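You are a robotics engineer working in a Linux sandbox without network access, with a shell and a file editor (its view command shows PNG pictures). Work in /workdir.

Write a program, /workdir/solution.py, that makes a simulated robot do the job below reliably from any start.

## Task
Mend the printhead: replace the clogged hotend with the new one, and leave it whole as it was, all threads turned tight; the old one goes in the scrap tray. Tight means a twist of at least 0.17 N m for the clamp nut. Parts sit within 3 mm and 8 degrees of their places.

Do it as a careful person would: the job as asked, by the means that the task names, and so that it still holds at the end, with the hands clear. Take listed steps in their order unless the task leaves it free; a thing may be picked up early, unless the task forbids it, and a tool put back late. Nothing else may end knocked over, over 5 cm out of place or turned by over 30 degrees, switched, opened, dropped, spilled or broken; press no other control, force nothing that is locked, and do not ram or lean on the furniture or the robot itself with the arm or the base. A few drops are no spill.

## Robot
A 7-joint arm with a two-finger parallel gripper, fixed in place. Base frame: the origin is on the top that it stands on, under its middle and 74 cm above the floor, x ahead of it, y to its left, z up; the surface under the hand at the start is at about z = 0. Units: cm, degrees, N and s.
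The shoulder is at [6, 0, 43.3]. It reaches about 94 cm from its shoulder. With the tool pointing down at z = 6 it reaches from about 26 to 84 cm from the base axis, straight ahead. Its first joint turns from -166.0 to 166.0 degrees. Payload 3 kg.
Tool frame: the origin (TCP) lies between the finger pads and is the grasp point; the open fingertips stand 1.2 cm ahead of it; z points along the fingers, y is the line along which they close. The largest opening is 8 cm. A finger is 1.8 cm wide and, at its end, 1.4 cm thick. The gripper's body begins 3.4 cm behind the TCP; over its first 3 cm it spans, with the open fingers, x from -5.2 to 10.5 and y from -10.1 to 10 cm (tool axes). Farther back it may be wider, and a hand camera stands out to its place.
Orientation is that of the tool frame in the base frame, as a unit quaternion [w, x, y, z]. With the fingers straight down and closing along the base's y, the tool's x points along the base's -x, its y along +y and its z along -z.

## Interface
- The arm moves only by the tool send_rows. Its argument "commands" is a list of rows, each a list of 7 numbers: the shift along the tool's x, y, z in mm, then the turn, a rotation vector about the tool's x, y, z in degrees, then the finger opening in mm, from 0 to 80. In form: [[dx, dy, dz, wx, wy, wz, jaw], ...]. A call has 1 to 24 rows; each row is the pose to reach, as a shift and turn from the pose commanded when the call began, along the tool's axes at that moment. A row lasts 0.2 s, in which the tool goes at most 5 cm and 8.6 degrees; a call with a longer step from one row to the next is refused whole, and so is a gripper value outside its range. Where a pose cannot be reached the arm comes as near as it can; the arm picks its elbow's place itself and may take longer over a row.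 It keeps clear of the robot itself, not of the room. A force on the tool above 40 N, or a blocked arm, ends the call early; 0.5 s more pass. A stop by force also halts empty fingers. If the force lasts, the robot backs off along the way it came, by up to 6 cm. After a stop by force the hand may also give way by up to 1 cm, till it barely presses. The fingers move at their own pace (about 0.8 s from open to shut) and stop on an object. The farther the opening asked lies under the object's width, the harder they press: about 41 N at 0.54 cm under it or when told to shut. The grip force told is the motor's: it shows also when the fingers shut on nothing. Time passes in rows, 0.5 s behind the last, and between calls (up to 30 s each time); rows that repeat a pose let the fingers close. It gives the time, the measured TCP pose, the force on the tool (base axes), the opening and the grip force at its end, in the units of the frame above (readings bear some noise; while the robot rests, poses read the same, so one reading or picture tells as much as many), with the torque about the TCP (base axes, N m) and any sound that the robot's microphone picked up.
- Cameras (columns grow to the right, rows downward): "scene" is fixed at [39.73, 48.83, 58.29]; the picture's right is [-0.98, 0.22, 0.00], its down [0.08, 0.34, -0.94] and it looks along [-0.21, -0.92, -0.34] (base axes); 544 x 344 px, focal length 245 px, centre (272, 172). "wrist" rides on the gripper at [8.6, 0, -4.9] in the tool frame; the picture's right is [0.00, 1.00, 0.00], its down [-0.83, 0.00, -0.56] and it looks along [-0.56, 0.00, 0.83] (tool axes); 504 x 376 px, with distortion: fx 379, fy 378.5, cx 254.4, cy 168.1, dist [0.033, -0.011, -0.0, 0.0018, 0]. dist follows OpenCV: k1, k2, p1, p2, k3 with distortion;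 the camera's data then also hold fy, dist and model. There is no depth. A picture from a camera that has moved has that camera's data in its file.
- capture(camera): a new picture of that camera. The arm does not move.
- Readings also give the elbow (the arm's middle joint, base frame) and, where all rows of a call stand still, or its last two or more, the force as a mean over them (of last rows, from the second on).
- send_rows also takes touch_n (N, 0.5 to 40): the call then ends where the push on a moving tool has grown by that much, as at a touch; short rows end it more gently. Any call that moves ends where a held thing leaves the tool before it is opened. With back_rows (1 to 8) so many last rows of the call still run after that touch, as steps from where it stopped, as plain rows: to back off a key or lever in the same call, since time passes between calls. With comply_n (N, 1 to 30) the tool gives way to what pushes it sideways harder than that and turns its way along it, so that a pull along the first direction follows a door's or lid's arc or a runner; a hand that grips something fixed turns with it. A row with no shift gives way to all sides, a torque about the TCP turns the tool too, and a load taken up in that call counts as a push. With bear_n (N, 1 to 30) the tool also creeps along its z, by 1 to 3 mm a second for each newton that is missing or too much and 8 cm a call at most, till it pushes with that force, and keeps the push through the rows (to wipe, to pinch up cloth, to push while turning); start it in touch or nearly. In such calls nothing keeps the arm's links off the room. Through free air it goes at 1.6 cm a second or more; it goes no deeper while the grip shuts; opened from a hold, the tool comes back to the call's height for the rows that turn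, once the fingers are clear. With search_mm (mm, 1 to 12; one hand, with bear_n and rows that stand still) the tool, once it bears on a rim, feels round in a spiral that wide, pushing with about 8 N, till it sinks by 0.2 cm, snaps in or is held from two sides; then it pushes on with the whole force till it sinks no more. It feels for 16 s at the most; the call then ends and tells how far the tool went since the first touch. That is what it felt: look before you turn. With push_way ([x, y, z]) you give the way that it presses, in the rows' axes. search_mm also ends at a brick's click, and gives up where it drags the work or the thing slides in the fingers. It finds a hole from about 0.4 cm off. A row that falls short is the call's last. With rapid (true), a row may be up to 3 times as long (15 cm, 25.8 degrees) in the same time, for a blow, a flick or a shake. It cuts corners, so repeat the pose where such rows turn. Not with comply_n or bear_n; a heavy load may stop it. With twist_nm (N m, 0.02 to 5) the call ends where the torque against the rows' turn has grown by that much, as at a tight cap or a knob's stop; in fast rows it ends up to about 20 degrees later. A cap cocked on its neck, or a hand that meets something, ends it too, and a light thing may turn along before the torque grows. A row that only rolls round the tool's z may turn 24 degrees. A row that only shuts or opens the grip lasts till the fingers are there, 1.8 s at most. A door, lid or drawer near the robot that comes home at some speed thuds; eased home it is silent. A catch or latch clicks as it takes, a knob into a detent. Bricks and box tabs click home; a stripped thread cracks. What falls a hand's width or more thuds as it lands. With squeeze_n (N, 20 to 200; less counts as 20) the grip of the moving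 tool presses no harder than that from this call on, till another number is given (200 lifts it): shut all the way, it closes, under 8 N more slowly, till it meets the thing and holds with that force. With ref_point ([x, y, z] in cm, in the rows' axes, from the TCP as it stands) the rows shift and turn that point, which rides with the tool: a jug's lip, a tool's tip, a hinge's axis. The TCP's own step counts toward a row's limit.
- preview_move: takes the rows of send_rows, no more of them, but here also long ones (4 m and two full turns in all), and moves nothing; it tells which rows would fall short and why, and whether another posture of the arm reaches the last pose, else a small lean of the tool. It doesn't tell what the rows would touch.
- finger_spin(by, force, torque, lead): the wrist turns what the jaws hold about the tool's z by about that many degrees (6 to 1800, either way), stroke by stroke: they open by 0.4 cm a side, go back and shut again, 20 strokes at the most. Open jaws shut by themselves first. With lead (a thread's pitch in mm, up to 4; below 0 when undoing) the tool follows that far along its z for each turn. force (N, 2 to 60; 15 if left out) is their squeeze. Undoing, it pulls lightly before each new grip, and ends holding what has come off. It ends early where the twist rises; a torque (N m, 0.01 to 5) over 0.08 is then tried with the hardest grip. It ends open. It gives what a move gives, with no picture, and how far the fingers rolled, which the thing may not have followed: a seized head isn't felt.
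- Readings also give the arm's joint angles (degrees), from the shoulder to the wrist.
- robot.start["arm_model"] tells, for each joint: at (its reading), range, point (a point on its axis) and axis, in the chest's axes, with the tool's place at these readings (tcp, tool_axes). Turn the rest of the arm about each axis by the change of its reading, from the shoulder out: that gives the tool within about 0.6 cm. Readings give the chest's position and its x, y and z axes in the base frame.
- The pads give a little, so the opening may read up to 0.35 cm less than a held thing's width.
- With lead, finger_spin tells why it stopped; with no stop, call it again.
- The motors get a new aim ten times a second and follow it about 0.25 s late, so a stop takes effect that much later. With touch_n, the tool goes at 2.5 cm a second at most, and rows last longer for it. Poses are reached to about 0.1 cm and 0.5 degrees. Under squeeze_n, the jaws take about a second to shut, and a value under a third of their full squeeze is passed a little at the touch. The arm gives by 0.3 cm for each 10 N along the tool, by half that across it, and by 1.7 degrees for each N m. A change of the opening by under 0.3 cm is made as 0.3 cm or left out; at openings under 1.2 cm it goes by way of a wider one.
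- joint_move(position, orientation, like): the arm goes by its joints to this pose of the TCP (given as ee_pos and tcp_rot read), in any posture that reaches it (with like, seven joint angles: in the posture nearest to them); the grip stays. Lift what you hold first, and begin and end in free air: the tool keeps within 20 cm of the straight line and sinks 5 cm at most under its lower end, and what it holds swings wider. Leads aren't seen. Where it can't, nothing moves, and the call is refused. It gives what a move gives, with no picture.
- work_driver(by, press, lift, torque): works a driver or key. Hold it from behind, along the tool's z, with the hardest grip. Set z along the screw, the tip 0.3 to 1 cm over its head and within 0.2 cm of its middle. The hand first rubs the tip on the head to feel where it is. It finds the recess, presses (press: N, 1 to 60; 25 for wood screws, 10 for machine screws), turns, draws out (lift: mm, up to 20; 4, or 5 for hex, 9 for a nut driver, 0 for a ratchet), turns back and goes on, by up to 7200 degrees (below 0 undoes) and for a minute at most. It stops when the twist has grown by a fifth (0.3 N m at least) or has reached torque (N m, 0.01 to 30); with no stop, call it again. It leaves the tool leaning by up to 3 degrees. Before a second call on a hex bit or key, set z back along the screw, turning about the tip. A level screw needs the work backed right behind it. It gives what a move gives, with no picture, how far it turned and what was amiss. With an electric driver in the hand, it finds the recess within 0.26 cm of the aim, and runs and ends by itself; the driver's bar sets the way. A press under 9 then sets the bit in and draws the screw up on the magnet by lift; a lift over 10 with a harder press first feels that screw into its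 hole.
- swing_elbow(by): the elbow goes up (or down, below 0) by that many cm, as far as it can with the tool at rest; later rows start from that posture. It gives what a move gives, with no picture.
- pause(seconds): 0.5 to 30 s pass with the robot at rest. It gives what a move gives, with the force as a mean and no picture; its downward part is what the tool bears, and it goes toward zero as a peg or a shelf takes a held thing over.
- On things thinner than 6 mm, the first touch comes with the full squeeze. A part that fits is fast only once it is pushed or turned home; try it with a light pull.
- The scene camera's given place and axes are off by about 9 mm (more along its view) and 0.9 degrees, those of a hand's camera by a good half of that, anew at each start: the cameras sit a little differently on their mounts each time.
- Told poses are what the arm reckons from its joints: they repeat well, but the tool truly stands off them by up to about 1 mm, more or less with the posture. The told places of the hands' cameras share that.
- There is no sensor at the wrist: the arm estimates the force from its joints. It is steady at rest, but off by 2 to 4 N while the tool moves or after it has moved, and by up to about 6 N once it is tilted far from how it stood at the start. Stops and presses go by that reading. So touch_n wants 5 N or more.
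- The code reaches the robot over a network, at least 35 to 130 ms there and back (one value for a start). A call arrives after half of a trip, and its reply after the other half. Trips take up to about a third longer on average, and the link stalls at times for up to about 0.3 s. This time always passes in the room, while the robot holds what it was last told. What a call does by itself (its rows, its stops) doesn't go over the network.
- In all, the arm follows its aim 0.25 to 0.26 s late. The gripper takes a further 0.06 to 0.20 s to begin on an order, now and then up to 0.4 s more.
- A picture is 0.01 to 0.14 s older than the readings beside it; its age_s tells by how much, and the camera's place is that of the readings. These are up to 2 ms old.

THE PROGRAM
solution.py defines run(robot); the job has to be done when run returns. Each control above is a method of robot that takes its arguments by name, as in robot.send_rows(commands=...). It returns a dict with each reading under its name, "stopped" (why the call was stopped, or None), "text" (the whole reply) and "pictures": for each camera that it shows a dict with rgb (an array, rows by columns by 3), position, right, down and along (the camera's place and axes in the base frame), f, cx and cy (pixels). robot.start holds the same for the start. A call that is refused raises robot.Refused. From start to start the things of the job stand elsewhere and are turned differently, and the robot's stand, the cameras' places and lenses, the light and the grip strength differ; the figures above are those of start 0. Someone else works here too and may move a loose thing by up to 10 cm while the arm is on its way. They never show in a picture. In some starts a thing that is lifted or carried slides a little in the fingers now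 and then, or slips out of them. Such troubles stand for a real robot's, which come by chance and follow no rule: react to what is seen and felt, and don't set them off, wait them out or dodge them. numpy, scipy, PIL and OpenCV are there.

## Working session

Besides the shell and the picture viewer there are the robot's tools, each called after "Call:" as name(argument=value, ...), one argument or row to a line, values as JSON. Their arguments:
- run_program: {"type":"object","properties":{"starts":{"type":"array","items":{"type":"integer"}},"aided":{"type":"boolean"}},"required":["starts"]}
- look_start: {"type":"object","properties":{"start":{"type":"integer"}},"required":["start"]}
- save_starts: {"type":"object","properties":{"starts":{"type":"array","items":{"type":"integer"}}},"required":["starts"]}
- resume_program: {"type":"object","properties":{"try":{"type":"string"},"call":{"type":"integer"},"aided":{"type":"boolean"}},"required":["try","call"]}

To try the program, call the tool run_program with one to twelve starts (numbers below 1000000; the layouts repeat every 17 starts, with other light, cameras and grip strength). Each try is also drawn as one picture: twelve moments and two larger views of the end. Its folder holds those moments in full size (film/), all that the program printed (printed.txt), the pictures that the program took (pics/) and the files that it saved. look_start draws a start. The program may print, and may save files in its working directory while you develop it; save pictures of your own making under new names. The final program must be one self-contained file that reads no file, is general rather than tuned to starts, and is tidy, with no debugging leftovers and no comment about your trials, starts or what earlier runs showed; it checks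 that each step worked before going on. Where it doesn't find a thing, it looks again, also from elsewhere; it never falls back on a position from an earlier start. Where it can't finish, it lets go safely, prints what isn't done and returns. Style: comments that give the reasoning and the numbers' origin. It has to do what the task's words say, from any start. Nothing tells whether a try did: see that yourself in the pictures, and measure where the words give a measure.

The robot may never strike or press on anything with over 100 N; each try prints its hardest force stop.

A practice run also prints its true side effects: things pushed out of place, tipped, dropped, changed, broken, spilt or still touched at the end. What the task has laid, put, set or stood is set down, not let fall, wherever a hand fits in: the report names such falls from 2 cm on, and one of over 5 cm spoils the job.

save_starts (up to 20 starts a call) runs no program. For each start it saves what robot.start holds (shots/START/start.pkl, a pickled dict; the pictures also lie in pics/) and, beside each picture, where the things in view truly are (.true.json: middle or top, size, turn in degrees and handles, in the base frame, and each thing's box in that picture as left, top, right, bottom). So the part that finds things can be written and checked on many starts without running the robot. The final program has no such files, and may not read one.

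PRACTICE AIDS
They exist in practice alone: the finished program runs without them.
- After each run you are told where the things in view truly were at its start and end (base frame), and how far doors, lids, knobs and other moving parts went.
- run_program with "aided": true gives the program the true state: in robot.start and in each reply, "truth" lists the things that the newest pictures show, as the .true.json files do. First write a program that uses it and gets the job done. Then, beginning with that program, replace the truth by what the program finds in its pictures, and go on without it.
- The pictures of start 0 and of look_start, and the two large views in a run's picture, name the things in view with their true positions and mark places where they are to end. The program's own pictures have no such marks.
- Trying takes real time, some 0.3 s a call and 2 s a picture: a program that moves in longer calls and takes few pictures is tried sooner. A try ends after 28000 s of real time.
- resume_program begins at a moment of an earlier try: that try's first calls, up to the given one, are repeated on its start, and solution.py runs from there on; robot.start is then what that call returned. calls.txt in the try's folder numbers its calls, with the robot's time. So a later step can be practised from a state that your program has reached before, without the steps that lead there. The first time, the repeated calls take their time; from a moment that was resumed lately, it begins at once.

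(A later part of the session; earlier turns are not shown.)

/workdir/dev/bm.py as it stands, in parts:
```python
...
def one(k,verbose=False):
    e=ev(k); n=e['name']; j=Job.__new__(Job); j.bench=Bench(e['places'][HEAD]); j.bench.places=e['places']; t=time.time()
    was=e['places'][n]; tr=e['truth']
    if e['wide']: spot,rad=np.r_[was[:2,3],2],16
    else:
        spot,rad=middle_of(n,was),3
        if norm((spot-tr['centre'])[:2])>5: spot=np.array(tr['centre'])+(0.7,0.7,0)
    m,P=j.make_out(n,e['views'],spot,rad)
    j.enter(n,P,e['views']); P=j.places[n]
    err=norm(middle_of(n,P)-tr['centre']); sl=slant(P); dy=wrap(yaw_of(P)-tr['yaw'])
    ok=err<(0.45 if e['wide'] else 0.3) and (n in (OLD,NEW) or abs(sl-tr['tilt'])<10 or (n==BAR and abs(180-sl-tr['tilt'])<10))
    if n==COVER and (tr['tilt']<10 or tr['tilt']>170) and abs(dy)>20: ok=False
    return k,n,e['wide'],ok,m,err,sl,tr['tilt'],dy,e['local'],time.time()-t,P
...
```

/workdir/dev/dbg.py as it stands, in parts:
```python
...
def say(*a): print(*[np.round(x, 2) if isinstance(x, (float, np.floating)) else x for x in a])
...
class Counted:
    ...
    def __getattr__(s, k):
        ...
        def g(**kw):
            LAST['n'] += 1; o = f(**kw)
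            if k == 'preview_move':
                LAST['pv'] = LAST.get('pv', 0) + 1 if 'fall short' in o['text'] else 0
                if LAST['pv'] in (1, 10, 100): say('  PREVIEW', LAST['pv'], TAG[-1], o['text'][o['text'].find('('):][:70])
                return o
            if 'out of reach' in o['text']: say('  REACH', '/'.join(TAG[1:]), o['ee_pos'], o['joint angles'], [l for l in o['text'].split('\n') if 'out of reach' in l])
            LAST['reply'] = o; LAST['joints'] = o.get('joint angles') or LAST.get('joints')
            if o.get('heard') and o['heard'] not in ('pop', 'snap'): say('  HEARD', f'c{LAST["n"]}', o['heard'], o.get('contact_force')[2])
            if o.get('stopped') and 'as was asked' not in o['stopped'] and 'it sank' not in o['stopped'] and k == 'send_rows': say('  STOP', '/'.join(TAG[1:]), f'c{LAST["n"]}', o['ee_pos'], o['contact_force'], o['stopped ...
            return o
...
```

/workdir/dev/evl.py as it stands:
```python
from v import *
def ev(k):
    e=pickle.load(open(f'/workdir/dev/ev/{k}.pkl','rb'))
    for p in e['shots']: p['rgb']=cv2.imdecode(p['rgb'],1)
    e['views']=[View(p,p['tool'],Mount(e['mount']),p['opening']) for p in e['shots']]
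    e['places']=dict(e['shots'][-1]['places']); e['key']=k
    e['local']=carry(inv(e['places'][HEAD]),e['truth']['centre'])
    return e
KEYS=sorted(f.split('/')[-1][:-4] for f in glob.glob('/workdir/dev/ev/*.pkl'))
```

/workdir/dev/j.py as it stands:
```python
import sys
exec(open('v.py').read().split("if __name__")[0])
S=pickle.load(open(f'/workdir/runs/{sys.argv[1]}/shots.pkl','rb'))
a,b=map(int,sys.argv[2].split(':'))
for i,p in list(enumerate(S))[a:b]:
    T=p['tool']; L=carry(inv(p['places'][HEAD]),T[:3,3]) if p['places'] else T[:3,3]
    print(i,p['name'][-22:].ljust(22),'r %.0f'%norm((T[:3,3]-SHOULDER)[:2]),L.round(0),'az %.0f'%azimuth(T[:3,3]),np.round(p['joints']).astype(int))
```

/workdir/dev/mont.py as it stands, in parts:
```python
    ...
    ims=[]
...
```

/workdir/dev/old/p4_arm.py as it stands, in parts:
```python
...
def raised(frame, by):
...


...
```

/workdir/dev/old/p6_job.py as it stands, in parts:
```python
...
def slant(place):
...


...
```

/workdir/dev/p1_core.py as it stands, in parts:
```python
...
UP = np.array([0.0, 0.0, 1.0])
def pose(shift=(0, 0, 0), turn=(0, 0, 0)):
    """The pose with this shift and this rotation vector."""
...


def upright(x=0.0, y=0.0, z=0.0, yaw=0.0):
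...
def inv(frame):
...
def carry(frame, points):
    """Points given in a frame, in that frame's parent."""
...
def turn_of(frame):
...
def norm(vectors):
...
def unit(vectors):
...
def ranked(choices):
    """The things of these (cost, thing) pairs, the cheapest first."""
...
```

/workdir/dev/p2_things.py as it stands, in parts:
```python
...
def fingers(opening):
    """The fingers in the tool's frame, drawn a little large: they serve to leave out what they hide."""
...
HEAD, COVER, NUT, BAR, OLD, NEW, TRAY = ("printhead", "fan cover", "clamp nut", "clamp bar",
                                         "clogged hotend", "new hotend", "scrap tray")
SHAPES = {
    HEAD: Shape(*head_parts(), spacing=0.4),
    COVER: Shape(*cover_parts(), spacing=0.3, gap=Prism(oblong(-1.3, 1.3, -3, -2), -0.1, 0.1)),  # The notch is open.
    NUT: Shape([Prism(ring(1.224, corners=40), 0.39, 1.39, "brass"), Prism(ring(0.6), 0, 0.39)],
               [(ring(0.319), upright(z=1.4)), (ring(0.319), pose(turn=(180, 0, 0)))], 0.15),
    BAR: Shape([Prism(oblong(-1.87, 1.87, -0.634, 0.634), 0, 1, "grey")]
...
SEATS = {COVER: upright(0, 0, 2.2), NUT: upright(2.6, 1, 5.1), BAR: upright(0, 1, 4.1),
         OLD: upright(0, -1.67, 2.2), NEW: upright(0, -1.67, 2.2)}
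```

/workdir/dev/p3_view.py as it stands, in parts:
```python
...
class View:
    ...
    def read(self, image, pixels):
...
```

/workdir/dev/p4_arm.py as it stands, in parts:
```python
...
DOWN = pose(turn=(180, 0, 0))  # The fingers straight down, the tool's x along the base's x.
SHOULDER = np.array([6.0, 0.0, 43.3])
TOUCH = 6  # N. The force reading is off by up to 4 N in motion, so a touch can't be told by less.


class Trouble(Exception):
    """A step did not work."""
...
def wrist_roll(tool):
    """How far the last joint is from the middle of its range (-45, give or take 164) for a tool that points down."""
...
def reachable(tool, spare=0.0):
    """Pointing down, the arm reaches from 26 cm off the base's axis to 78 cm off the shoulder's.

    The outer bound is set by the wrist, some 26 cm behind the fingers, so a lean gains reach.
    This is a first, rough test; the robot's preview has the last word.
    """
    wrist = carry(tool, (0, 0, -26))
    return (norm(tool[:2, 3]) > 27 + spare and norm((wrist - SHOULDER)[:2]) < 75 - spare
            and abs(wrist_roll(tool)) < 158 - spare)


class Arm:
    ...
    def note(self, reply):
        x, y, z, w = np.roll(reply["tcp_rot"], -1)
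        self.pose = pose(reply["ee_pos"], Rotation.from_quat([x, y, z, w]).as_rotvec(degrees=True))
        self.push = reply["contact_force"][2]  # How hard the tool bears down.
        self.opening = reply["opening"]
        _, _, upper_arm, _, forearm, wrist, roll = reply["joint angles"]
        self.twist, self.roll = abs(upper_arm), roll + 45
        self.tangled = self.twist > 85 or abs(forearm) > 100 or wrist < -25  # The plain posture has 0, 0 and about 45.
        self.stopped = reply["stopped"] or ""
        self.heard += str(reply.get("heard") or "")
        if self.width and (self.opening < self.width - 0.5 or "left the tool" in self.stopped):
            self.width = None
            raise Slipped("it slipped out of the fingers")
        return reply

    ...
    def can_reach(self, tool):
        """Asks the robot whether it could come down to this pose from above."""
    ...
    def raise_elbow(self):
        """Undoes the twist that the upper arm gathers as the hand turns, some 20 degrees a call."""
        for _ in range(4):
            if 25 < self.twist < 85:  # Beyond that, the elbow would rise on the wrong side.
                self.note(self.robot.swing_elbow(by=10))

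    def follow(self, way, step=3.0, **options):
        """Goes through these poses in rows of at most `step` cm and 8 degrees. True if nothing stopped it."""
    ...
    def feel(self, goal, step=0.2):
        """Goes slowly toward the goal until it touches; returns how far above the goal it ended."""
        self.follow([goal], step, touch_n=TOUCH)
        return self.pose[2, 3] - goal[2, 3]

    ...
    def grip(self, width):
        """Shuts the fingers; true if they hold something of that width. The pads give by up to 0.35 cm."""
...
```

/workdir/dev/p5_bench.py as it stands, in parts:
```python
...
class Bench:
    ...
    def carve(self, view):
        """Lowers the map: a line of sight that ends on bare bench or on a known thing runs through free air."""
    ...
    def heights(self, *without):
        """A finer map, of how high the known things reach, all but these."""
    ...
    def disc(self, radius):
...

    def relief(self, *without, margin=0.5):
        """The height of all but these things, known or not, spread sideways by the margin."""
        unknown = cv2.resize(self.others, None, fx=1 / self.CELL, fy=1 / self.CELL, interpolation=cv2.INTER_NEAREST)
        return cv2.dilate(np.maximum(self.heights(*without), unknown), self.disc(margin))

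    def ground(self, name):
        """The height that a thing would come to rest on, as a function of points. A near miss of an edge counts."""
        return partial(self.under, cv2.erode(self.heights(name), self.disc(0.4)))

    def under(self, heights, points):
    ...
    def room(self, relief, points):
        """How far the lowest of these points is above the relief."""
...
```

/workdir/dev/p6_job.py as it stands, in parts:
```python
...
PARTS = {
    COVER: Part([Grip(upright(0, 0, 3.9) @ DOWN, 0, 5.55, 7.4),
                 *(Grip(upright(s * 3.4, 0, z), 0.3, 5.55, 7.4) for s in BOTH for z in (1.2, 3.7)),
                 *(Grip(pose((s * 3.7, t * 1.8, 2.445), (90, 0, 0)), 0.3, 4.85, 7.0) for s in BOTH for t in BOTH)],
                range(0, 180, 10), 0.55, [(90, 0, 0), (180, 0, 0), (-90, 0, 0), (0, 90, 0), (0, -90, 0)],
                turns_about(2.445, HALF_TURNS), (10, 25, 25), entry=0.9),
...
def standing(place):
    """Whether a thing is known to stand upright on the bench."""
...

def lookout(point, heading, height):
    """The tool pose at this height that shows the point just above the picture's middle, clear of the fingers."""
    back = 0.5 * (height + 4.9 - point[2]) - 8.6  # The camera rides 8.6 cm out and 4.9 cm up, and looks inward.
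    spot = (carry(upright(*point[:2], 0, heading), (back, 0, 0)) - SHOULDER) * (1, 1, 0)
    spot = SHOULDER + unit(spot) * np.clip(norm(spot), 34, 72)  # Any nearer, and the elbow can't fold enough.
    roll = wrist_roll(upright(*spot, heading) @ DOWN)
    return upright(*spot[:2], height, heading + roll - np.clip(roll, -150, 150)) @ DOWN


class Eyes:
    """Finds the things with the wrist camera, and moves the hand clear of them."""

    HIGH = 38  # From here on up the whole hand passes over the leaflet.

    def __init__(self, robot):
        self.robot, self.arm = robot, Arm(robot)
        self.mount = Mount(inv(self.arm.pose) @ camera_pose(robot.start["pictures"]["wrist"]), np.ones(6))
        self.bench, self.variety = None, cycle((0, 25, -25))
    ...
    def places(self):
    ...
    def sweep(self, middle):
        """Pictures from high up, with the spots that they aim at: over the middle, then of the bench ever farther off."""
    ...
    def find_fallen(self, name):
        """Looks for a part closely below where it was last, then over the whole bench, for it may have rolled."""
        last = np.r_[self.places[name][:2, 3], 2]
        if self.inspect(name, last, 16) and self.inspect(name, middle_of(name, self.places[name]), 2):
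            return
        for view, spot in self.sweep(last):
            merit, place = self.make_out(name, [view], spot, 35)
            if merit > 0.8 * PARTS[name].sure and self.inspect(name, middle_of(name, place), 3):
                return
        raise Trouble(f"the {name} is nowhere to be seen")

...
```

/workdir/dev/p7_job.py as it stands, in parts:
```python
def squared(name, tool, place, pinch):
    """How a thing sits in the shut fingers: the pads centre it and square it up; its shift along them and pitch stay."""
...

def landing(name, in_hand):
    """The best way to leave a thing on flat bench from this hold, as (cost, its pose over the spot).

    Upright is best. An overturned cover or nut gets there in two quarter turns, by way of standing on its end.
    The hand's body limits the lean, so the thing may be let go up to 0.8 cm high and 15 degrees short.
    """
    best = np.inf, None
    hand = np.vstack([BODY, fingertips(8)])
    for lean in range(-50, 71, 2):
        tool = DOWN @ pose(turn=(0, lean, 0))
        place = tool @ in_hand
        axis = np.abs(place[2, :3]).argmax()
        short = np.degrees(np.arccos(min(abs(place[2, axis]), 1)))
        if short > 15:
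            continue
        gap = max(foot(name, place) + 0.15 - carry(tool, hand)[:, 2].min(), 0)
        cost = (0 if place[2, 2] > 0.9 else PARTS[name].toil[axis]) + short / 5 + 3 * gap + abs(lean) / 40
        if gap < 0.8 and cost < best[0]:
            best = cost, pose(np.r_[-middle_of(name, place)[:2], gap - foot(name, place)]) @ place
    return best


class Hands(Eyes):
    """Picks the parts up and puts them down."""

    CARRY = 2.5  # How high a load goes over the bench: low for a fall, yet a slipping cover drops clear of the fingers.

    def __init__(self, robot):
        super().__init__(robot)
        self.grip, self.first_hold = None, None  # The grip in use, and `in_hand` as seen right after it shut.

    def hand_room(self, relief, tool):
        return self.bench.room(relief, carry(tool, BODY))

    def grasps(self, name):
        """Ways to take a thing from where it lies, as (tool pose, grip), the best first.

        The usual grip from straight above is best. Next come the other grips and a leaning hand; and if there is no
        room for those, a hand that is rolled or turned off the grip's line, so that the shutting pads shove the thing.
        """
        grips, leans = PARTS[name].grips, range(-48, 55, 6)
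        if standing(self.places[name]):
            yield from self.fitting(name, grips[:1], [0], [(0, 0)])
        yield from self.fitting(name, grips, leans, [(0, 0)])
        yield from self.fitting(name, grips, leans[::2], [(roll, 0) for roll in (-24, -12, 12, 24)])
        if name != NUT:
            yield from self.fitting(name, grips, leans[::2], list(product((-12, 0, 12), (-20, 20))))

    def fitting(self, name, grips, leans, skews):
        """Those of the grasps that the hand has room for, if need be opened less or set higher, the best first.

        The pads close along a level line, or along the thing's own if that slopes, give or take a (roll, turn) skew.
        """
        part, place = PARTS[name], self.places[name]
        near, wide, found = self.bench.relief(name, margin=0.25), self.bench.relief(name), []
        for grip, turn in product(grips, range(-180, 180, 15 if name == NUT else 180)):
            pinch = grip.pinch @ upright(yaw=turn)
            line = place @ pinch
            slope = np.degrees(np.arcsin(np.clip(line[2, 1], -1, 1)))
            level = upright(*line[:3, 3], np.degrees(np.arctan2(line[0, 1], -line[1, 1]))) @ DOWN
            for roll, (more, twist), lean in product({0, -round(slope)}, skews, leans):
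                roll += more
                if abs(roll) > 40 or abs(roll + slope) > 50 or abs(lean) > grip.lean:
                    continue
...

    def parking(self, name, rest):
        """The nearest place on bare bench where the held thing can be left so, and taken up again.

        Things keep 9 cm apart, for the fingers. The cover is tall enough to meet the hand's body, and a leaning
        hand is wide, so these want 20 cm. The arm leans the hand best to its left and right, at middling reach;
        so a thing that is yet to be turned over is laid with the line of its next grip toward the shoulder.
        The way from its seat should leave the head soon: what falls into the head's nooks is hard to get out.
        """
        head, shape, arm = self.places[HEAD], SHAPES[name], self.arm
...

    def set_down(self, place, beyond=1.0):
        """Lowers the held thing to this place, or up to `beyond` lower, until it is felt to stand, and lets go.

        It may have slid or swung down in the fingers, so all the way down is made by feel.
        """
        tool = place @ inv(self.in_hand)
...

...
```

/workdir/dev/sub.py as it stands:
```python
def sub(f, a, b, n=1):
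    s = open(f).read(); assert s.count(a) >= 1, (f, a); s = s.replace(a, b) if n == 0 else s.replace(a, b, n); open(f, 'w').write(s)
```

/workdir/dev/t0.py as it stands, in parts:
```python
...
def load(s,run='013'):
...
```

```bash
cd /workdir/dev; cat > ed.py <<'E'
from sub import sub
sub('dbg.py',"if 'out of reach' in o['text']: say(","if 'out of reach' in o['text'] and k != 'swing_elbow': say(")
sub('p4_arm.py','''        for _ in range(4):
            if 25 < self.twist < 85:  # Beyond that, the elbow would rise on the wrong side.
                self.note(self.robot.swing_elbow(by=10))
''','''        before = 90  # From there on the elbow would rise on the wrong side.
        while 25 < self.twist < before - 5:
            before = self.twist
            self.note(self.robot.swing_elbow(by=10))
''')
E
python3 ed.py; for s in 123 122 112 114; do echo == $s; grep -v REACH ../runs/031_start$s/printed.txt | cut -c1-160; done; python3 v.py 031_start119:30,31,32,33,34,35 3 0.9 raw
```

```text
== 123
plan ['remove:barc', 'install:nutc']
survey [26.87 50.01] -89.92 new [13.2 -5.2  0.  30.9] tray [ -28.7    2.1    0.  -179.8]
SLIP remove:barc at [-8.   1.7  7.4] 
 INSPECT #21 c81 clamp bar True 2 0.54 [-7.3  7.2  1.8] [0.4 0.2 0.9] ok
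 GRIP #21 c87 clamp bar True 1.22 lean [ 10. -12.  -0.] [-0.5  0.   0.7] 3.0
 DOWN remove:barc #21 c92 -1.0
 INSPECT #24 c101 clamp bar True 3 0.57 [-18.   -8.    0.5] [-0.  0.  1.] ok
SLIP install:nutc at [8.5 3.1 5.5] 
 INSPECT #49 c192 clamp nut True 2 0.5 [11.7  5.1  1.2] [ 1.  0. -0.] ok
 GRIP #49 c198 clamp nut True 2.37 lean [0. 0. 0.] [0.   0.   0.89] 4.0
 DOWN install:nutc #49 c203 -0.93
 INSPECT #52 c211 clamp nut True 3 0.54 [13.6  6.3  1.2] [ 1.   0.  -0.1] ok
 GRIP #52 c217 clamp nut True 2.35 lean [-0.  0. -0.] [0.   0.   0.89] 4.0
 DOWN install:nutc #52 c222 -0.93
 INSPECT #55 c230 clamp nut True 3 0.54 [13.8  8.4  1.2] [ 1.  -0.  -0.1] ok
 GRIP #55 c236 clamp nut True 2.38 lean [ 0. -0. -0.] [0.   0.   0.89] 4.0
 DOWN install:nutc #55 c241 -0.88
 INSPECT #58 c250 clamp nut True 3 0.51 [13.4  8.7  1.2] [1. 0. 0.] ok
 GRIP #58 c256 clamp nut True 2.34 lean [-0.  0. -0.] [0.   0.   0.89] 4.0
 DOWN install:nutc #58 c261 -0.94
 INSPECT #61 c275 clamp nut True 3 0.52 [11.9  7.9  1.2] [ 1.  -0.  -0.1] ok
 GRIP #61 c281 clamp nut True 2.34 lean [ 0.  0. -0.] [0.   0.   0.89] 4.0
 DOWN install:nutc #61 c286 -0.92
 INSPECT #64 c300 clamp nut True 3 0.56 [14.1  8.1  1.3] [ 1.   0.  -0.1] ok
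 GRIP #64 c306 clamp nut True 2.34 lean [ 0.  0. -0.] [0.   0.   0.89] 4.0
 DOWN install:nutc #64 c311 -0.88
 INSPECT #67 c321 clamp nut True 3 0.48 [14.1  8.1  1.3] [1. 0. 0.] ok
 GRIP #67 c327 clamp nut True 2.34 lean [-0.  0. -0.] [0.   0.   0.89] 4.0
 DOWN install:nutc #67 c332 -0.82
 INSPECT #70 c340 clamp nut True 3 0.57 [15.9  5.9  1.2] [ 1.   0.  -0.1] ok
Stopped, because the clamp nut doesn't go home. Not done: put in the clamp nut; put in the fan cover.
twist [44.3 68.9]
== 122
plan ['install:barc', 'remove:nutc']
survey [61.59 16.16] -135.3 new [12.4 -3.6  0.  27. ] tray [-28.7   2.2   0.  179.9]
SLIP remove:nutc at [7.9 2.9 4.8] 
 INSPECT #18 c69 clamp nut True 2 0.69 [7.2 2.7 1.4] [0. 0. 1.] ok
SLIP install:barc at [-7.7  0.7  7.5] 
 INSPECT #43 c174 clamp bar True 2 0.53 [-9.5 -0.2  1.1] [ 0.1 -1.  -0. ] ok
 GRIP #43 c179 clamp bar True 0.94 lean [-1.  0. -0.] [0.  0.  0.5] 3.0
 DOWN install:barc #43 c185 -0.88
 INSPECT #46 c201 clamp bar True 3 0.63 [25.9  8.   0.9] [ 0.  -1.  -0.2] TRUE [25.9  8.   0.8] tilt 90 vs 102
 GRIP #46 c206 clamp bar True 6.58 lean [  0. -48.   0.] [0.  0.  0.5] 8.0
 DOWN install:barc #46 c212 -0.95
 INSPECT #49 c232 clamp bar True 3 0.59 [26.2  9.7  0.5] [0. 0. 1.] ok
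 GRIP #52 c244 clamp bar True 1.38 lean [-0. 24.  0.] [2.6 0.  0.7] 3.0
The new hotend is in, the clamp is tight, the cover is on and the old hotend lies in the tray.
twist [48.5 60.6]
== 112
plan ['remove:nutc', 'install:hotn']
survey [47.4   9.23] -135.27 new [ 16.5 -10.4   0.  -20.7] tray [-28.8   2.    0.  179.9]
SLIP remove:nutc at [4.  0.8 8.3] 
 INSPECT #18 c80 clamp nut True 2 0.57 [15.8 -3.4  0.7] [-0.  0. -1.] 
 GRIP #18 c85 clamp nut True 2.36 lean [ 0. 30. -0.] [0.   0.   0.89] 4.0
 DOWN remove:nutc #18 c91 -1.06
 INSPECT #21 c99 clamp nut True 3 0.69 [-19.9 -27.2   0.7] [-0.  0.  1.] ok
 INSPECT #35 c156 new hotend True 3 0.39 [ 16.6 -10.4   1.1] [-0.  0.  1.] ok
 INSPECT #40 c177 new hotend True 3 0.42 [ 16.5 -10.4   1.1] [-0.  0.  1.] ok
 INSPECT #45 c193 new hotend True 3 0.37 [ 16.5 -10.4   1.1] [-0.  0.  1.] ok
 GRIP #47 c202 new hotend True 2.05 lean [ -0. -24.  -0.] [0.  0.4 1.1] 3.8
 there #48 c212 new hotend False [0.19] [16. -8.  0. 30.]
 FIND #48 c212 new hotend False [0.59, 0.19, 0.0] 
 INSPECT #54 c233 new hotend True 2 0.4 [16.  -8.   1.1] [-0.  0.  1.] ok
 there #55 c235 new hotend False [0.0] [15.9 -8.   0.  29.7]
 FIND #55 c235 new hotend False [0.4, 0.0, 0.0] 
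 INSPECT #61 c254 new hotend True 2 0.42 [15.9 -8.   1.1] [-0.  0.  1.] ok
SLIP install:hotn at [11.6 -5.6  4.5] 
 INSPECT #69 c285 new hotend True 2 0.54 [13.8 -7.1  1.1] [-0.  0.  1.] ok
The new hotend is in, the clamp is tight, the cover is on and the old hotend lies in the tray.
twist [48.2 74.1]
== 114
plan ['remove:barc', 'remove:hotc']
survey [  9.17 -47.36] 135.08 new [ 14.4  -5.9   0.  -10.5] tray [-28.8   2.1   0.    0.4]
SLIP remove:barc at [-2.1  1.1  8.5] 
 INSPECT #21 c81 clamp bar True 2 0.51 [-0.   1.   4.6] [-0. -0.  1.] ok
SLIP remove:hotc at [-28.8   2.4   6.1] 
 INSPECT #31 c122 clogged hotend True 2 0.53 [-27.4   2.1   1.5] [-0.  0.  1.] ok
 there #33 c128 new hotend False [0.0] [ 14.4  -5.9   0.  -10.2]
 there #34 c130 new hotend False [0.0] [ 14.4  -5.9   0.  -10.2]
 FIND #34 c130 new hotend False [0.0, 0.0, 0.0] 
 INSPECT #40 c157 new hotend True 2 0.6 [ 11.4 -15.4   1.1] [0. 0. 1.] ok
The new hotend is in, the clamp is tight, the cover is on and the old hotend lies in the tray.
twist [56.3 57.7]
```

View /workdir/pics/m.png

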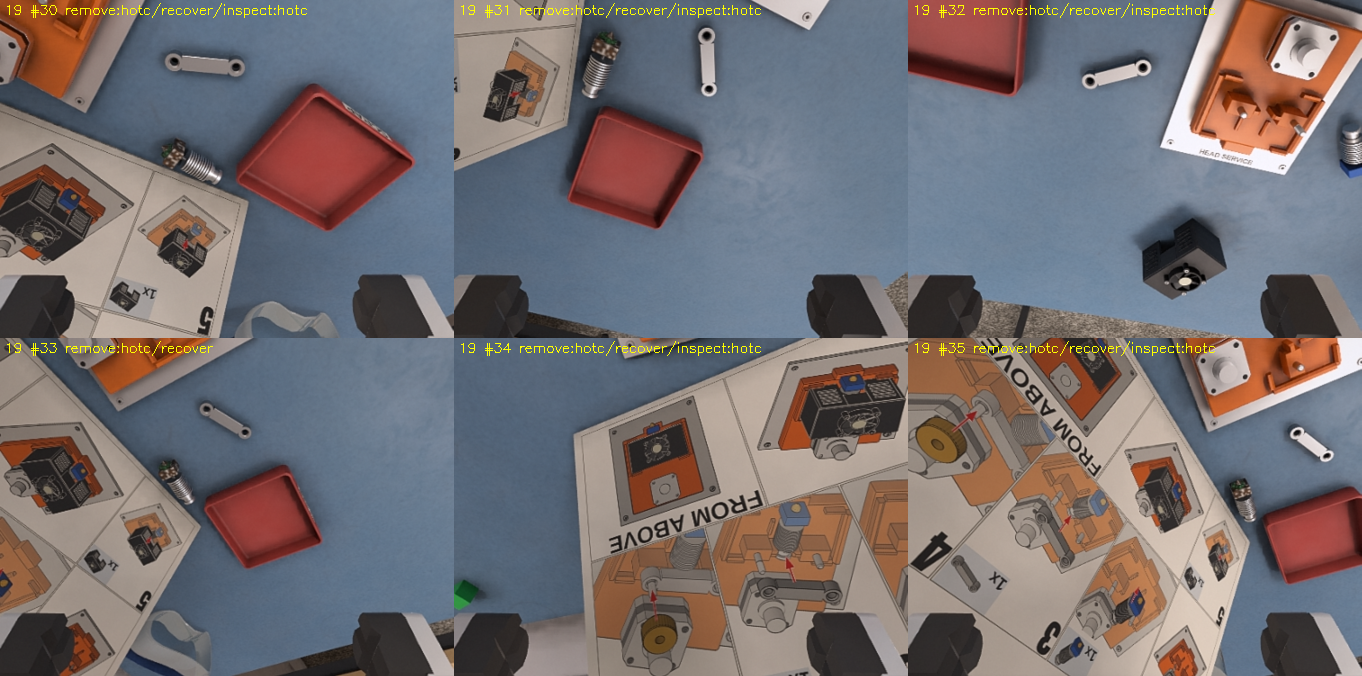

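```bash
cd /workdir/dev; python3 j.py 031_start112 30:56;  grep -n "PREVIEW\|STOP" ../runs/031_start112/printed.txt | cut -c1-200; sed -n 140,204p ../runs/031_start112/calls.txt | awk '{printf "%s:%s ", $1, $4} END {print ""}'; python3 v.py 031_start112:32,36,46,47,48,55 3 0.9
```

```text
30 otc/scrap/inspect:hotc r 69 [-29.   2.  15.] az 24 [  4  51  23  90 -25  44 -87]
31 ck_up:hotn/locate:hotn r 34 [ 7. -5. 14.] az 14 [ 27  12  -8 164  22   4  64]
32 tall:hotn/pick_up:hotn r 23 [ 17. -10.   5.] az 12 [ -2  40  16 171  20 -30  58]
33 k_up:hotn/inspect:hotn r 34 [ 7. -5. 14.] az 13 [ 26  12  -7 164  21   4   8]
34 k_up:hotn/inspect:hotn r 34 [ 7. -4. 14.] az 11 [  6  12   3 164  -8   4 -52]
35 k_up:hotn/inspect:hotn r 34 [ 8. -4. 14.] az 11 [ -13   12   16  163  -35    6 -113]
36 ck_up:hotn/locate:hotn r 34 [ 7. -5. 14.] az 13 [ 37  13 -15 162  37   6  53]
37 tall:hotn/pick_up:hotn r 23 [ 17. -10.   5.] az 12 [ 26  39 -16 171 -20 -30 -84]
38 k_up:hotn/inspect:hotn r 34 [ 7. -5. 14.] az 13 [ 27  12  -9 164  20   5  59]
39 k_up:hotn/inspect:hotn r 34 [ 7. -4. 14.] az 12 [  8  12   2 165  -8   4  -2]
40 k_up:hotn/inspect:hotn r 34 [ 7. -4. 14.] az 11 [-12  13  14 163 -33   6 -64]
41 ck_up:hotn/locate:hotn r 34 [ 7. -5. 14.] az 13 [ 28  12  -9 164  22   5  63]
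42 tall:hotn/pick_up:hotn r 23 [ 17. -10.   5.] az 12 [ 57  44  -8 168  38 -26  83]
43 k_up:hotn/inspect:hotn r 34 [ 7. -5. 14.] az 13 [ 23  12  -6 164  13   5  39]
44 k_up:hotn/inspect:hotn r 34 [ 7. -4. 14.] az 12 [  2  12   6 164 -14   4 -23]
45 k_up:hotn/inspect:hotn r 34 [ 8. -4. 14.] az 11 [-16  13  17 162 -39   6 -85]
46 ck_up:hotn/locate:hotn r 34 [ 7. -5. 14.] az 13 [ 29  12  -9 164  23   5  62]
47 tall:hotn/pick_up:hotn r 23 [ 17. -10.   5.] az 11 [-44  42  38 165  40  -8  16]
48 :hotn/park/locate:hotn r 34 [ 8. -3. 14.] az 9 [ 11  12   0 165   7   4  18]
49 cate:hotn/inspect:hotn r 34 [ 7. -5. 24.] az 13 [ 16 -12  -4 167  -2  26  25]
50 cate:hotn/inspect:hotn r 34 [13.  2. 28.] az -3 [ 19 -22 -26 166 -16  36 -61]
51 cate:hotn/inspect:hotn r 34 [11.  0. 27.] az 2 [  26  -20  -27  166  -17   33 -136]
52 cate:hotn/inspect:hotn r 34 [ 8. -3. 14.] az 9 [ 22  14  -6 163  25   4  51]
53 cate:hotn/inspect:hotn r 34 [ 8. -3. 13.] az 9 [  6  13   1 164  -6   3  -6]
54 cate:hotn/inspect:hotn r 34 [ 8. -3. 13.] az 9 [-11  14  11 162 -36   4 -65]
55 ck_up:hotn/locate:hotn r 34 [ 8. -3. 14.] az 9 [ 12  12  -1 165   7   3  19]
140:send_rows 141:capture 142:preview_move 143:send_rows 144:capture 145:send_rows 146:send_rows 147:send_rows 148:send_rows 149:send_rows 150:send_rows 151:joint_move 152:send_rows 153:send_rows 154:capture 155:send_rows 156:capture 157:send_rows 158:capture 159:send_rows 160:send_rows 161:capture 162:preview_move 163:send_rows 164:send_rows 165:capture 166:send_rows 167:send_rows 168:send_rows 169:send_rows 170:send_rows 171:send_rows 172:joint_move 173:send_rows 174:send_rows 175:capture 176:send_rows 177:capture 178:send_rows 179:capture 180:send_rows 181:send_rows 182:capture 183:preview_move 184:send_rows 185:capture 186:send_rows 187:send_rows 188:send_rows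 189:send_rows 190:send_rows 191:capture 192:send_rows 193:capture 194:send_rows 195:capture 196:send_rows 197:send_rows 198:capture 199:preview_move 200:send_rows 201:capture 202:send_rows 203:send_rows 204:send_rows 
```

View /workdir/pics/m.png

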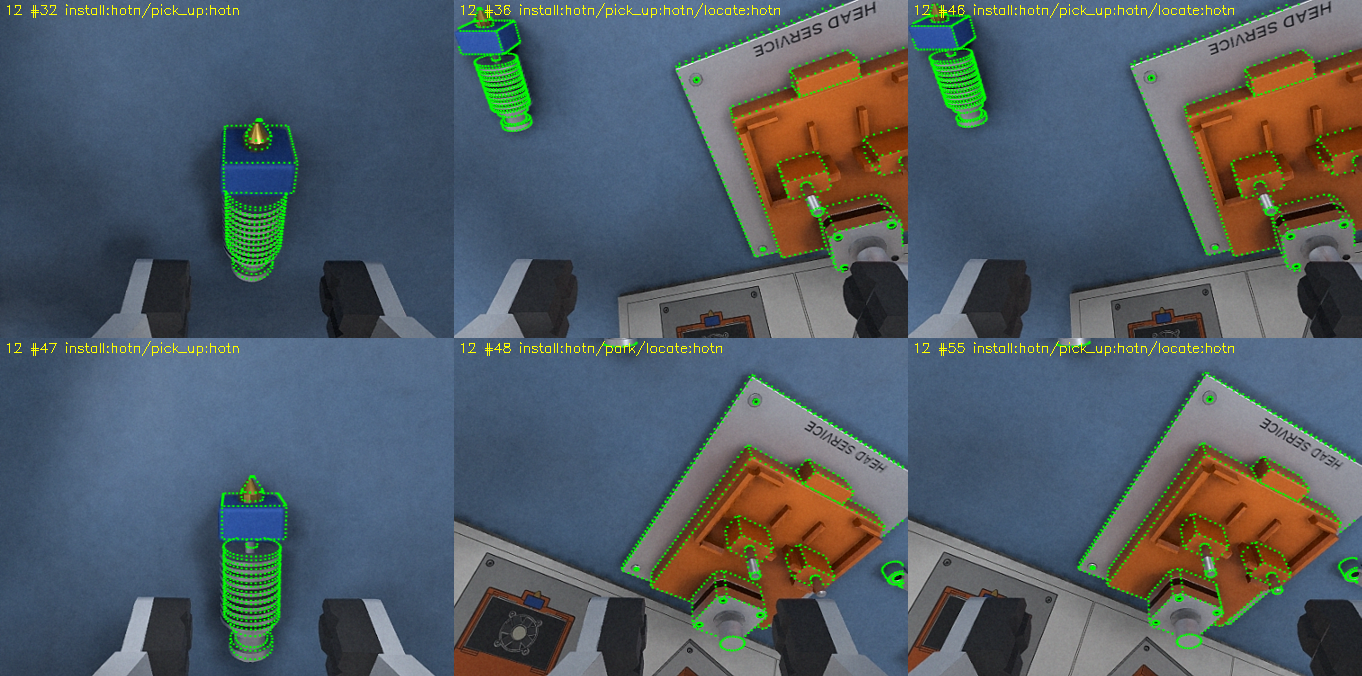

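```bash
cd /workdir/dev; grep "REACH install:hotn/pick_up:hotn " ../runs/031_start112/printed.txt | cut -c1-330; python3 - <<'E'
import pickle,glob,json,numpy as np
for s in range(17):
    fs=glob.glob(f'/workdir/shots/{s}/pics/*scene.true.json')+glob.glob(f'/workdir/shots/{s}/*scene.true.json')
    if not fs: print(s, glob.glob(f'/workdir/shots/{s}/*')); continue
    d=json.load(open(fs[0])); d=d if isinstance(d,list) else d.get('things',d)
    o={t['name']:t for t in d}
    def c(n): 
        t=o.get(n); return None if t is None else np.array(t.get('centre') or t.get('middle') or t.get('top'))
    n,h=c('new hotend'),c('fan cover')
    print(s,h, n, None if n is None else (np.hypot(*n[:2]).round(1), np.hypot(n[0]-6,n[1]).round(1)))
E
```

```text
0 [ 55.  -32.    5.1] [ 42.4 -30.    1.1] (np.float64(51.9), np.float64(47.2))
1 [22.  50.   5.1] [21.2 36.5  1.1] (np.float64(42.2), np.float64(39.5))
2 [40.3 37.5  5.1] [25.3 31.4  1.1] (np.float64(40.3), np.float64(36.9))
3 [61.5 16.3  5.1] [50.1 10.   1.1] (np.float64(51.1), np.float64(45.2))
4 [27.  50.   5.1] [21.7 36.8  1.1] (np.float64(42.7), np.float64(40.0))
5 [54.4 16.3  5.1] [44.7  3.7  1.1] (np.float64(44.9), np.float64(38.9))
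6 [54.4 16.3  5.1] [37.2  5.8  1.1] (np.float64(37.6), np.float64(31.7))
7 [58.  19.8  5.1] [43.7 12.   1.1] (np.float64(45.3), np.float64(39.6))
8 [ 50.  -22.    5.1] [ 28.2 -31.    1.1] (np.float64(41.9), np.float64(38.1))
9 [47.4  9.2  5.1] [35.  -9.3  1.1] (np.float64(36.2), np.float64(30.5))
10 [47.4  9.2  5.1] [28.4  4.9  1.1] (np.float64(28.8), np.float64(22.9))
11 [ 16.3 -47.4   5.1] [ 11.2 -30.4   1.1] (np.float64(32.4), np.float64(30.8))
12 [  9.2 -47.4   5.1] [  3.2 -33.1   1.1] (np.float64(33.3), np.float64(33.2))
13 [32.  45.   5.1] [35.8 24.2  1.1] (np.float64(43.2), np.float64(38.4))
14 [32.  50.   5.1] [17.1 42.3  1.1] (np.float64(45.6), np.float64(43.7))
15 [ 40.  -27.    5.1] [ 22.4 -22.8   1.1] (np.float64(32.0), np.float64(28.1))
16 [61.5 16.3  5.1] [49.5  9.4  1.1] (np.float64(50.4), np.float64(44.5))
```

```bash
cd /workdir; cat > solution.py <<'E'
import numpy as np
def run(robot):
    s = robot.start
    print(s['ee_pos'], s['joint angles'], s['contact_force'], s['tcp_rot'])
    j = 10 * s['opening']
    for k in range(3):
        r = robot.send_rows(commands=[[0, 0, 2 * i, 0, 0, 0, j] for i in range(1, 6)], touch_n=6)
        print(r['ee_pos'], r['joint angles'], r['contact_force'], r['stopped'])
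    print([(a['range']) for a in s['arm_model']['joints']] if 'arm_model' in s and 'joints' in s['arm_model'] else s.get('arm_model'))
E
sed -n 143,149p runs/031_start112/calls.txt
```

```text
143 495.2 s send_rows
144 495.3 s capture
145 496.6 s send_rows
146 498.6 s send_rows
147 499.4 s send_rows
148 501.1 s send_rows
149 506.6 s send_rows
```

Call:
resume_program(
  try="031_start112",
  call=144,
)

```text
start 112: the program ran to its end; ended at 500 s after 3 calls; force stops 0; side effects: none; picture: runs/032_start112/film.png
truly, at the start (base frame, cm): new hotend middle [28.4, 4.9, 1.1], turned -155.0 degrees; fan cover middle [47.4, 9.2, 5.1], turned -135.0 degrees; clogged hotend middle [46.2, 10.4, 3.3], turned -135.0 degrees; scrap tray top [69.3, 28.3, 0.4], turned -135.0 degrees; printhead leaflet middle [62.9, -6.8, 13.3], turned -138.0 degrees; scrap tray middle [69.3, 28.3, 1.3], turned -135.0 degrees
truly, at the end (base frame, cm): new hotend middle [28.4, 4.9, 1.1], turned -155.0 degrees; clamp bar middle [57.3, 19.0, 0.5], turned -135.0 degrees; clogged hotend middle [69.3, 28.0, 1.5], turned -111.0 degrees; scrap tray top [69.3, 28.3, 0.4], turned -135.0 degrees; printhead leaflet middle [62.9, -6.8, 13.3], turned -138.0 degrees
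[28.47, 4.63, 4.91] [-2.0, 39.5, 16.1, 170.6, 20.5, -30.4, 58.1] [-0.3, -1.6, -1.5] [-0.002, 0.541, 0.841, -0.002]
[28.56, 4.64, 3.92] [-1.9, 42.2, 15.5, 169.2, 20.1, -31.7, 57.9] [1.7, -2.1, -0.7] None
[28.53, 4.61, 2.9] [0.8, 44.5, 12.1, 168.1, 15.9, -32.7, 61.5] [0.1, -1.8, -0.5] None
[28.57, 4.6, 1.93] [11.5, 46.0, 0.1, 167.2, 0.1, -32.9, 76.9] [1.3, -1.4, -0.6] None
{'at': [20.76, -15.51, 2.01, 145.79, 0.79, 49.63, 22.16], 'range': [[-164.0, 164.0], [-99.0, 99.0], [-164.0, 164.0], [6.0, 174.0], [-164.0, 164.0], [-33.0, 179.0], [-209.0, 119.0]], 'point': [[6.0, 0.0, 0.0], [6.0, 0.0, 0.0], [-1.9, -3.0, 30.45], [5.43, 0.09, 32.66], [37.44, 13.3, 14.12], [37.44, 13.3, 14.12], [45.59, 16.64, 3.43]], 'axis': [[0.0, 0.0, 1.0], [-0.3545, 0.9351, 0.0], [-0.25, -0.0948, 0.9636], [-0.3859, 0.9225, -0.0094], [0.706, 0.2888, -0.6466], [-0.3777, 0.9259, 0.0012], [0.0008, 0.0016, -1.0]], 'slides': [False, False, False, False, False, False, False], 'tcp': [45.6, 16.65, -6.57], 'tool_axes': [[-1.0, -0.0006, -0.0008], [-0.0006, 1.0, 0.0016], [0.0008, 0.0016, -1.0]]}
```

```bash
cd /workdir; cat > solution.py <<'E'
def run(robot):
    s = robot.start
    print(s['ee_pos'], s['joint angles'], s['contact_force'], s['stopped'], s['text'][-300:])
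E
```

```text
(no output)
```

Call:
resume_program(
  try="031_start112",
  call=146,
)

```text
start 112: the program ran to its end; ended at 499 s after 0 calls; force stops 0; side effects: none; picture: runs/033_start112/film.png
truly, at the start (base frame, cm): new hotend middle [28.4, 4.9, 1.1], turned -155.0 degrees; fan cover middle [47.4, 9.2, 5.1], turned -135.0 degrees; clogged hotend middle [46.2, 10.4, 3.3], turned -135.0 degrees; scrap tray top [69.3, 28.3, 0.4], turned -135.0 degrees; printhead leaflet middle [62.9, -6.8, 13.3], turned -138.0 degrees; scrap tray middle [69.3, 28.3, 1.3], turned -135.0 degrees
truly, at the end (base frame, cm): new hotend middle [28.4, 4.9, 1.1], turned -155.0 degrees; clamp bar middle [57.3, 19.0, 0.5], turned -135.0 degrees; clogged hotend middle [69.3, 28.0, 1.5], turned -111.0 degrees; scrap tray top [69.3, 28.3, 0.4], turned -135.0 degrees; printhead leaflet middle [62.9, -6.8, 13.3], turned -138.0 degrees
[28.63, 4.46, 2.31] [7.9, 45.1, 3.6, 167.7, 4.9, -32.5, 71.8] [-0.1, -1.3, -1.0] None 9.79]
out of reach, approached as far as the arm can: row 7 (row 7: joint 6 at its end (1 is at the shoulder); short by 0.4 cm and 0.0 degrees)
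joints allow a turn about the tool's z of: [60.0, -290.0]
chest position: [0.0, -0.02, 43.3]
chest axes: [[1.0, 0.0, 0.0], [0.0, 1.0, 0.0], [0.0, 0.0, 1.0]]
```

```bash
cd /workdir/dev; cat > ed.py <<'E'
from sub import sub
f='p4_arm.py'
sub(f,'''        self.follow([goal], step, touch_n=TOUCH)
        return''','''        for _ in range(3):  # Near a joint's end a row may fall short, which ends the call without a touch.
            if not self.follow([goal], step, touch_n=TOUCH) or self.pose[2, 3] - goal[2, 3] < 0.15:
                break
        return''')
sub(f,'''        _, _, upper_arm, _, forearm, wrist, roll = reply["joint angles"]''','''        _, _, upper_arm, _, forearm, _, roll = reply["joint angles"]''')
sub(f,''' or abs(forearm) > 100 or wrist < -25  # The plain posture has 0, 0 and about 45.''',''' or abs(forearm) > 100  # In the plain posture both are near 0.''')
f='p5_bench.py'
sub(f,'''    def relief(self, *without, margin=0.5):
        """The height of all but these things, known or not, spread sideways by the margin."""
        unknown = cv2.resize(self.others, None, fx=1 / self.CELL, fy=1 / self.CELL, interpolation=cv2.INTER_NEAREST)
        return cv2.dilate(np.maximum(self.heights(*without), unknown), self.disc(margin))

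    def ground(self, name):
        """The height that a thing would come to rest on, as a function of points. A near miss of an edge counts."""
        return partial(self.under, cv2.erode(self.heights(name), self.disc(0.4)))
''','''    def refined(self, heights):
        return cv2.resize(heights, None, fx=1 / self.CELL, fy=1 / self.CELL, interpolation=cv2.INTER_NEAREST)

    def relief(self, *without, margin=0.5):
        """The height of all but these things, known or not, spread sideways by the margin."""
        return cv2.dilate(np.maximum(self.heights(*without), self.refined(self.others)), self.disc(margin))

    def ground(self, name):
        """The height that a thing would come to rest on, as a function of points. A near miss of an edge counts.

        Unseen patches wider than any part keep their height, so that no search takes a drawing on the leaflet.
        """
        unseen = cv2.dilate(cv2.erode(self.others, np.ones((17, 17))), np.ones((13, 13)))
        unseen[unseen < self.UNSEEN] = 0
        return partial(self.under, np.maximum(cv2.erode(self.heights(name), self.disc(0.4)), self.refined(unseen)))
''')
f='p6_job.py'
s=open(f).read(); a=s.index('def lookout('); b=s.index('class Eyes:')
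s=s[:a]+'''def lookout(point, heading, height):
    """The tool pose at this height that shows the point just above the picture's middle, clear of the fingers.

    Where the wrist would be under 34 or over 72 cm from the shoulder, the hand leans so as to keep it there.
    """
    back = 0.5 * (height + 4.9 - point[2]) - 8.6  # The camera rides 8.6 cm out and 4.9 cm up, and looks inward.
    spot = carry(upright(*point[:2], height, heading), (back, 0, 0))
    roll, out = wrist_roll(upright(*spot, heading) @ DOWN), (spot - SHOULDER) * (1, 1, 0)
    lean = np.degrees(np.arctan2(np.clip(norm(out), 34, 72) - norm(out), height + WRIST - point[2]))
    tool = (pose(point, lean * np.cross(UP, unit(out)))
            @ upright(*(spot - point), heading + roll - np.clip(roll, -150, 150)) @ DOWN)
    return raised(tool, height - tool[2, 3])


'''+s[b:]
open(f,'w').write(s)
sub(f,'''        for view, spot in self.sweep(last):
            merit''','''        for view, spot in self.sweep(last):
            self.bench.carve(view)
            merit''')
f='p4_arm.py'
sub(f,'''SHOULDER = np.array([6.0, 0.0, 43.3])
''','''SHOULDER = np.array([6.0, 0.0, 43.3])
WRIST = 26  # How far the wrist lies behind the tool's origin.
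''')
sub(f,'''    The outer bound is set by the wrist, some 26 cm behind the fingers, so a lean gains reach.
    This is a first, rough test; the robot's preview has the last word.
    """
    wrist = carry(tool, (0, 0, -26))''','''    The outer bound is set by the wrist, so a lean gains reach. This is a rough test; the preview has the last word.
    """
    wrist = carry(tool, (0, 0, -WRIST))''')
f='p7_job.py'
sub(f,'''def landing(name, in_hand):''','''def toil(name, place):
    """The work that is left to get a thing upright."""
    return 0 if place[2, 2] > 0.9 else PARTS[name].toil[np.abs(place[2, :3]).argmax()]


def landing(name, in_hand):''')
sub(f,'''        axis = np.abs(place[2, :3]).argmax()
        short = np.degrees(np.arccos(min(abs(place[2, axis]), 1)))
''','''        short = np.degrees(np.arccos(min(np.abs(place[2, :3]).max(), 1)))
''')
sub(f,'''cost = (0 if place[2, 2] > 0.9 else PARTS[name].toil[axis]) + short''','''cost = toil(name, place) + short''')
sub(f,'''        grips, leans = PARTS[name].grips, range(-48, 55, 6)
        if standing(self.places[name]):
            yield from self.fitting(name, grips[:1], [0], [(0, 0)])
        yield from self.fitting(name, grips, leans, [(0, 0)])
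        yield from self.fitting(name, grips, leans[::2], [(roll, 0) for roll in (-24, -12, 12, 24)])
        if name != NUT:
            yield from self.fitting(name, grips, leans[::2], list(product((-12, 0, 12), (-20, 20))))

    def fitting(self, name, grips, leans, skews):''','''        grips, place = PARTS[name].grips, self.places[name]
        if standing(place):
            yield from self.fitting(name, place, grips[:1], [0])
        yield from self.fitting(name, place, grips, self.LEANS)
        yield from self.fitting(name, place, grips, self.LEANS[::2], [(roll, 0) for roll in (-24, -12, 12, 24)])
        if name != NUT:
            yield from self.fitting(name, place, grips, self.LEANS[::2], list(product((-12, 0, 12), (-20, 20))))

    def fitting(self, name, place, grips, leans, skews=((0, 0),)):''')
sub(f,'''        part, place = PARTS[name], self.places[name]
        near, wide, found = self.bench.relief(name, margin=0.25), self.bench.relief(name), []
''','''        part, found = PARTS[name], []
        near, wide = self.bench.relief(name, margin=0.25), self.bench.relief(name)
''')
sub(f,'''drops clear of the fingers.

''','''drops clear of the fingers.
    LEANS = range(-48, 55, 6)  # Any more, and the hand's body lies on the bench.

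''')
s=open(f).read(); a=s.index('    def parking('); b=s.index('    def set_down(')
s=s[:a]+'''    def free_spots(self, name, rest):
        """Places on the bench to leave the held thing so, the best first: near, and well apart from other things.

        Things keep 9 cm apart, for the fingers. The cover is tall enough to meet the hand's body, and a leaning
        hand is wide, so these want 20 cm. The arm leans the hand best to its left and right, at middling reach;
        so a thing that is yet to be turned over is laid with the line of its next grip toward the shoulder.
        The way from its seat should leave the head soon: what falls into the head's nooks is hard to get out.
        """
        line = min(((rest @ grip.pinch)[:3, 1] for grip in PARTS[name].grips), key=lambda line: abs(line[2]) > 0.5)
        overturned, choices = toil(name, rest) > 0, []
        wide = name == COVER or overturned or slant(rest @ inv(self.in_hand) @ DOWN) > 10
        for x, y in product(range(-28, 29, 2), range(-32, 11, 2)):
            spot = self.places[HEAD] @ upright(x, y)
            out = (spot[:3, 3] - SHOULDER) * (1, 1, 0)
            cost = norm((x, y)) / 2 + norm((spot - self.arm.pose)[:2, 3]) / 2
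            cost += max(abs(norm(out) - 52) - (5 if overturned else 20), 0)
            way = np.linspace((x, y), SEATS[name][:2, 3], 20)
            cost += 3 * norm(way[0] - way[-1]) * np.mean((np.abs(way[:, 0]) < 7.5) & (way[:, 1] > -7))
            for other, place in self.places.items():
                if other != name and place[2, 3] < 6 * (other == COVER) + 1.5:
                    cost += 3 * max((20 if wide or other == COVER else 9) - norm((spot - place)[:2, 3]), 0)
            for turn in range(0, 360, 30):
                turned = spot @ upright(yaw=turn)
                swing = abs(wrist_roll(turned @ DOWN) - self.arm.roll) / 15
                across = abs(np.cross(turned[:3, :3] @ line, unit(out))[2])
                choices.append((cost + (swing / 5 + 30 * across if overturned else swing), turned @ rest))
        return ranked(choices)

    def rightable(self, name, place):
        """Whether an overturned thing could be gripped at this place so as to leave it nearer to upright."""
        return any(toil(name, landing(name, squared(name, tool, place, grip.pinch))[1]) < toil(name, place)
                   and self.arm.can_reach(tool) for tool, grip in self.fitting(name, place, PARTS[name].grips, self.LEANS)[:4])

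    def parking(self, name, rest):
        """The best place on bare bench where the held thing can be left so, and be taken up again."""
        ground, relief = self.bench.relief(name, margin=2.5), self.bench.relief(name, margin=1.5)
        overturned, poor = toil(name, rest) > 0, []
        for place in self.free_spots(name, rest):
            tools = [place @ inv(self.in_hand)] + [place @ PARTS[name].hold] * (slant(rest) < 20)
            if (all(norm((place - other)[:2, 3]) > 7 or norm(turn_of(inv(other) @ place)) > 50 for other in poor)
                    and all(reachable(tool, spare=4) and self.hand_room(relief, tool) > 0.1 for tool in tools)
                    and self.bench.room(ground, carry(place, SHAPES[name].corners) * (1, 1, 0)) >= 0
                    and all(self.arm.can_reach(tool) for tool in tools)):
                if not overturned or self.rightable(name, place):
                    return place
                poor.append(place)
                if len(poor) > 20:
                    break
        if not poor:
            raise Trouble(f"there is no free spot for the {name}")
        return poor[0]

'''+s[b:]
open(f,'w').write(s)
sub('bm.py',"j.bench.places=e['places']; t=time.time()","j.bench.places=e['places']; t=time.time(); j.bench.others=pickle.load(open(f\"/workdir/runs/{e['run']}/others.pkl\",'rb'))")
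E
python3 ed.py; ./mk.sh dbg.py slip.py; python3 mkev.py '031_*' '029_*'; ls ev | wc -l; python3 bm.py '031_119*' '029_111*' '031_123*'
```

```text
262
029_111_018 fan cover  BAD m 0.73 err 0.08 tilt 0/0 dy -179 [ -6.  -20.    2.9] 8s
029_111_024 clamp nut wide BAD m 0.56 err 0.17 tilt 0/180 dy 127 [12.5  3.5  0.7] 11s
029_111_027 clamp nut  BAD m 0.73 err 0.27 tilt 9/180 dy 126 [12.5  3.5  0.7] 11s
029_111_048 clamp nut  OK m 0.29 err 0.06 tilt 89/90 dy -91 [ 11.7 -12.2   1.2] 12s
031_119_030 clogged hotend wide BAD m 0.25 err 2.15 tilt 8/90 dy 107 [-18.3   9.3   1.1] 22s
21 25 mean time 13.000673303604126
```

```bash
cd /workdir/dev; cat show.py; python3 show.py 029_111_018 029_111_027 031_119_030
```

```text
"""show.py key...: the benchmark's result (from /tmp/bm.pkl) drawn into the event's pictures"""
from evl import *
R={r[0]:r for r in pickle.load(open('/tmp/bm.pkl','rb'))}; ims=[]
for k in sys.argv[1:]:
    e=ev(k); sh=SHAPES[e['name']]; P=R[k][-1]; sc=3 if e['name']!=COVER else 1.5
    for p,v in zip(e['shots'],e['views']):
        im=overlay(p,v,[(sh,P)],sc); c=(v.project(np.array(e['truth']['centre']))[0]*sc).astype(int)
        cv2.circle(im,tuple(c),3,(255,0,255),-1)
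        ims.append(np.pad(im,((250,250),(250,250),(0,0)))[max(c[1]+80,0):c[1]+420,max(c[0]+30,0):c[0]+470])
mont(ims,'/workdir/pics/m.png',3)
```

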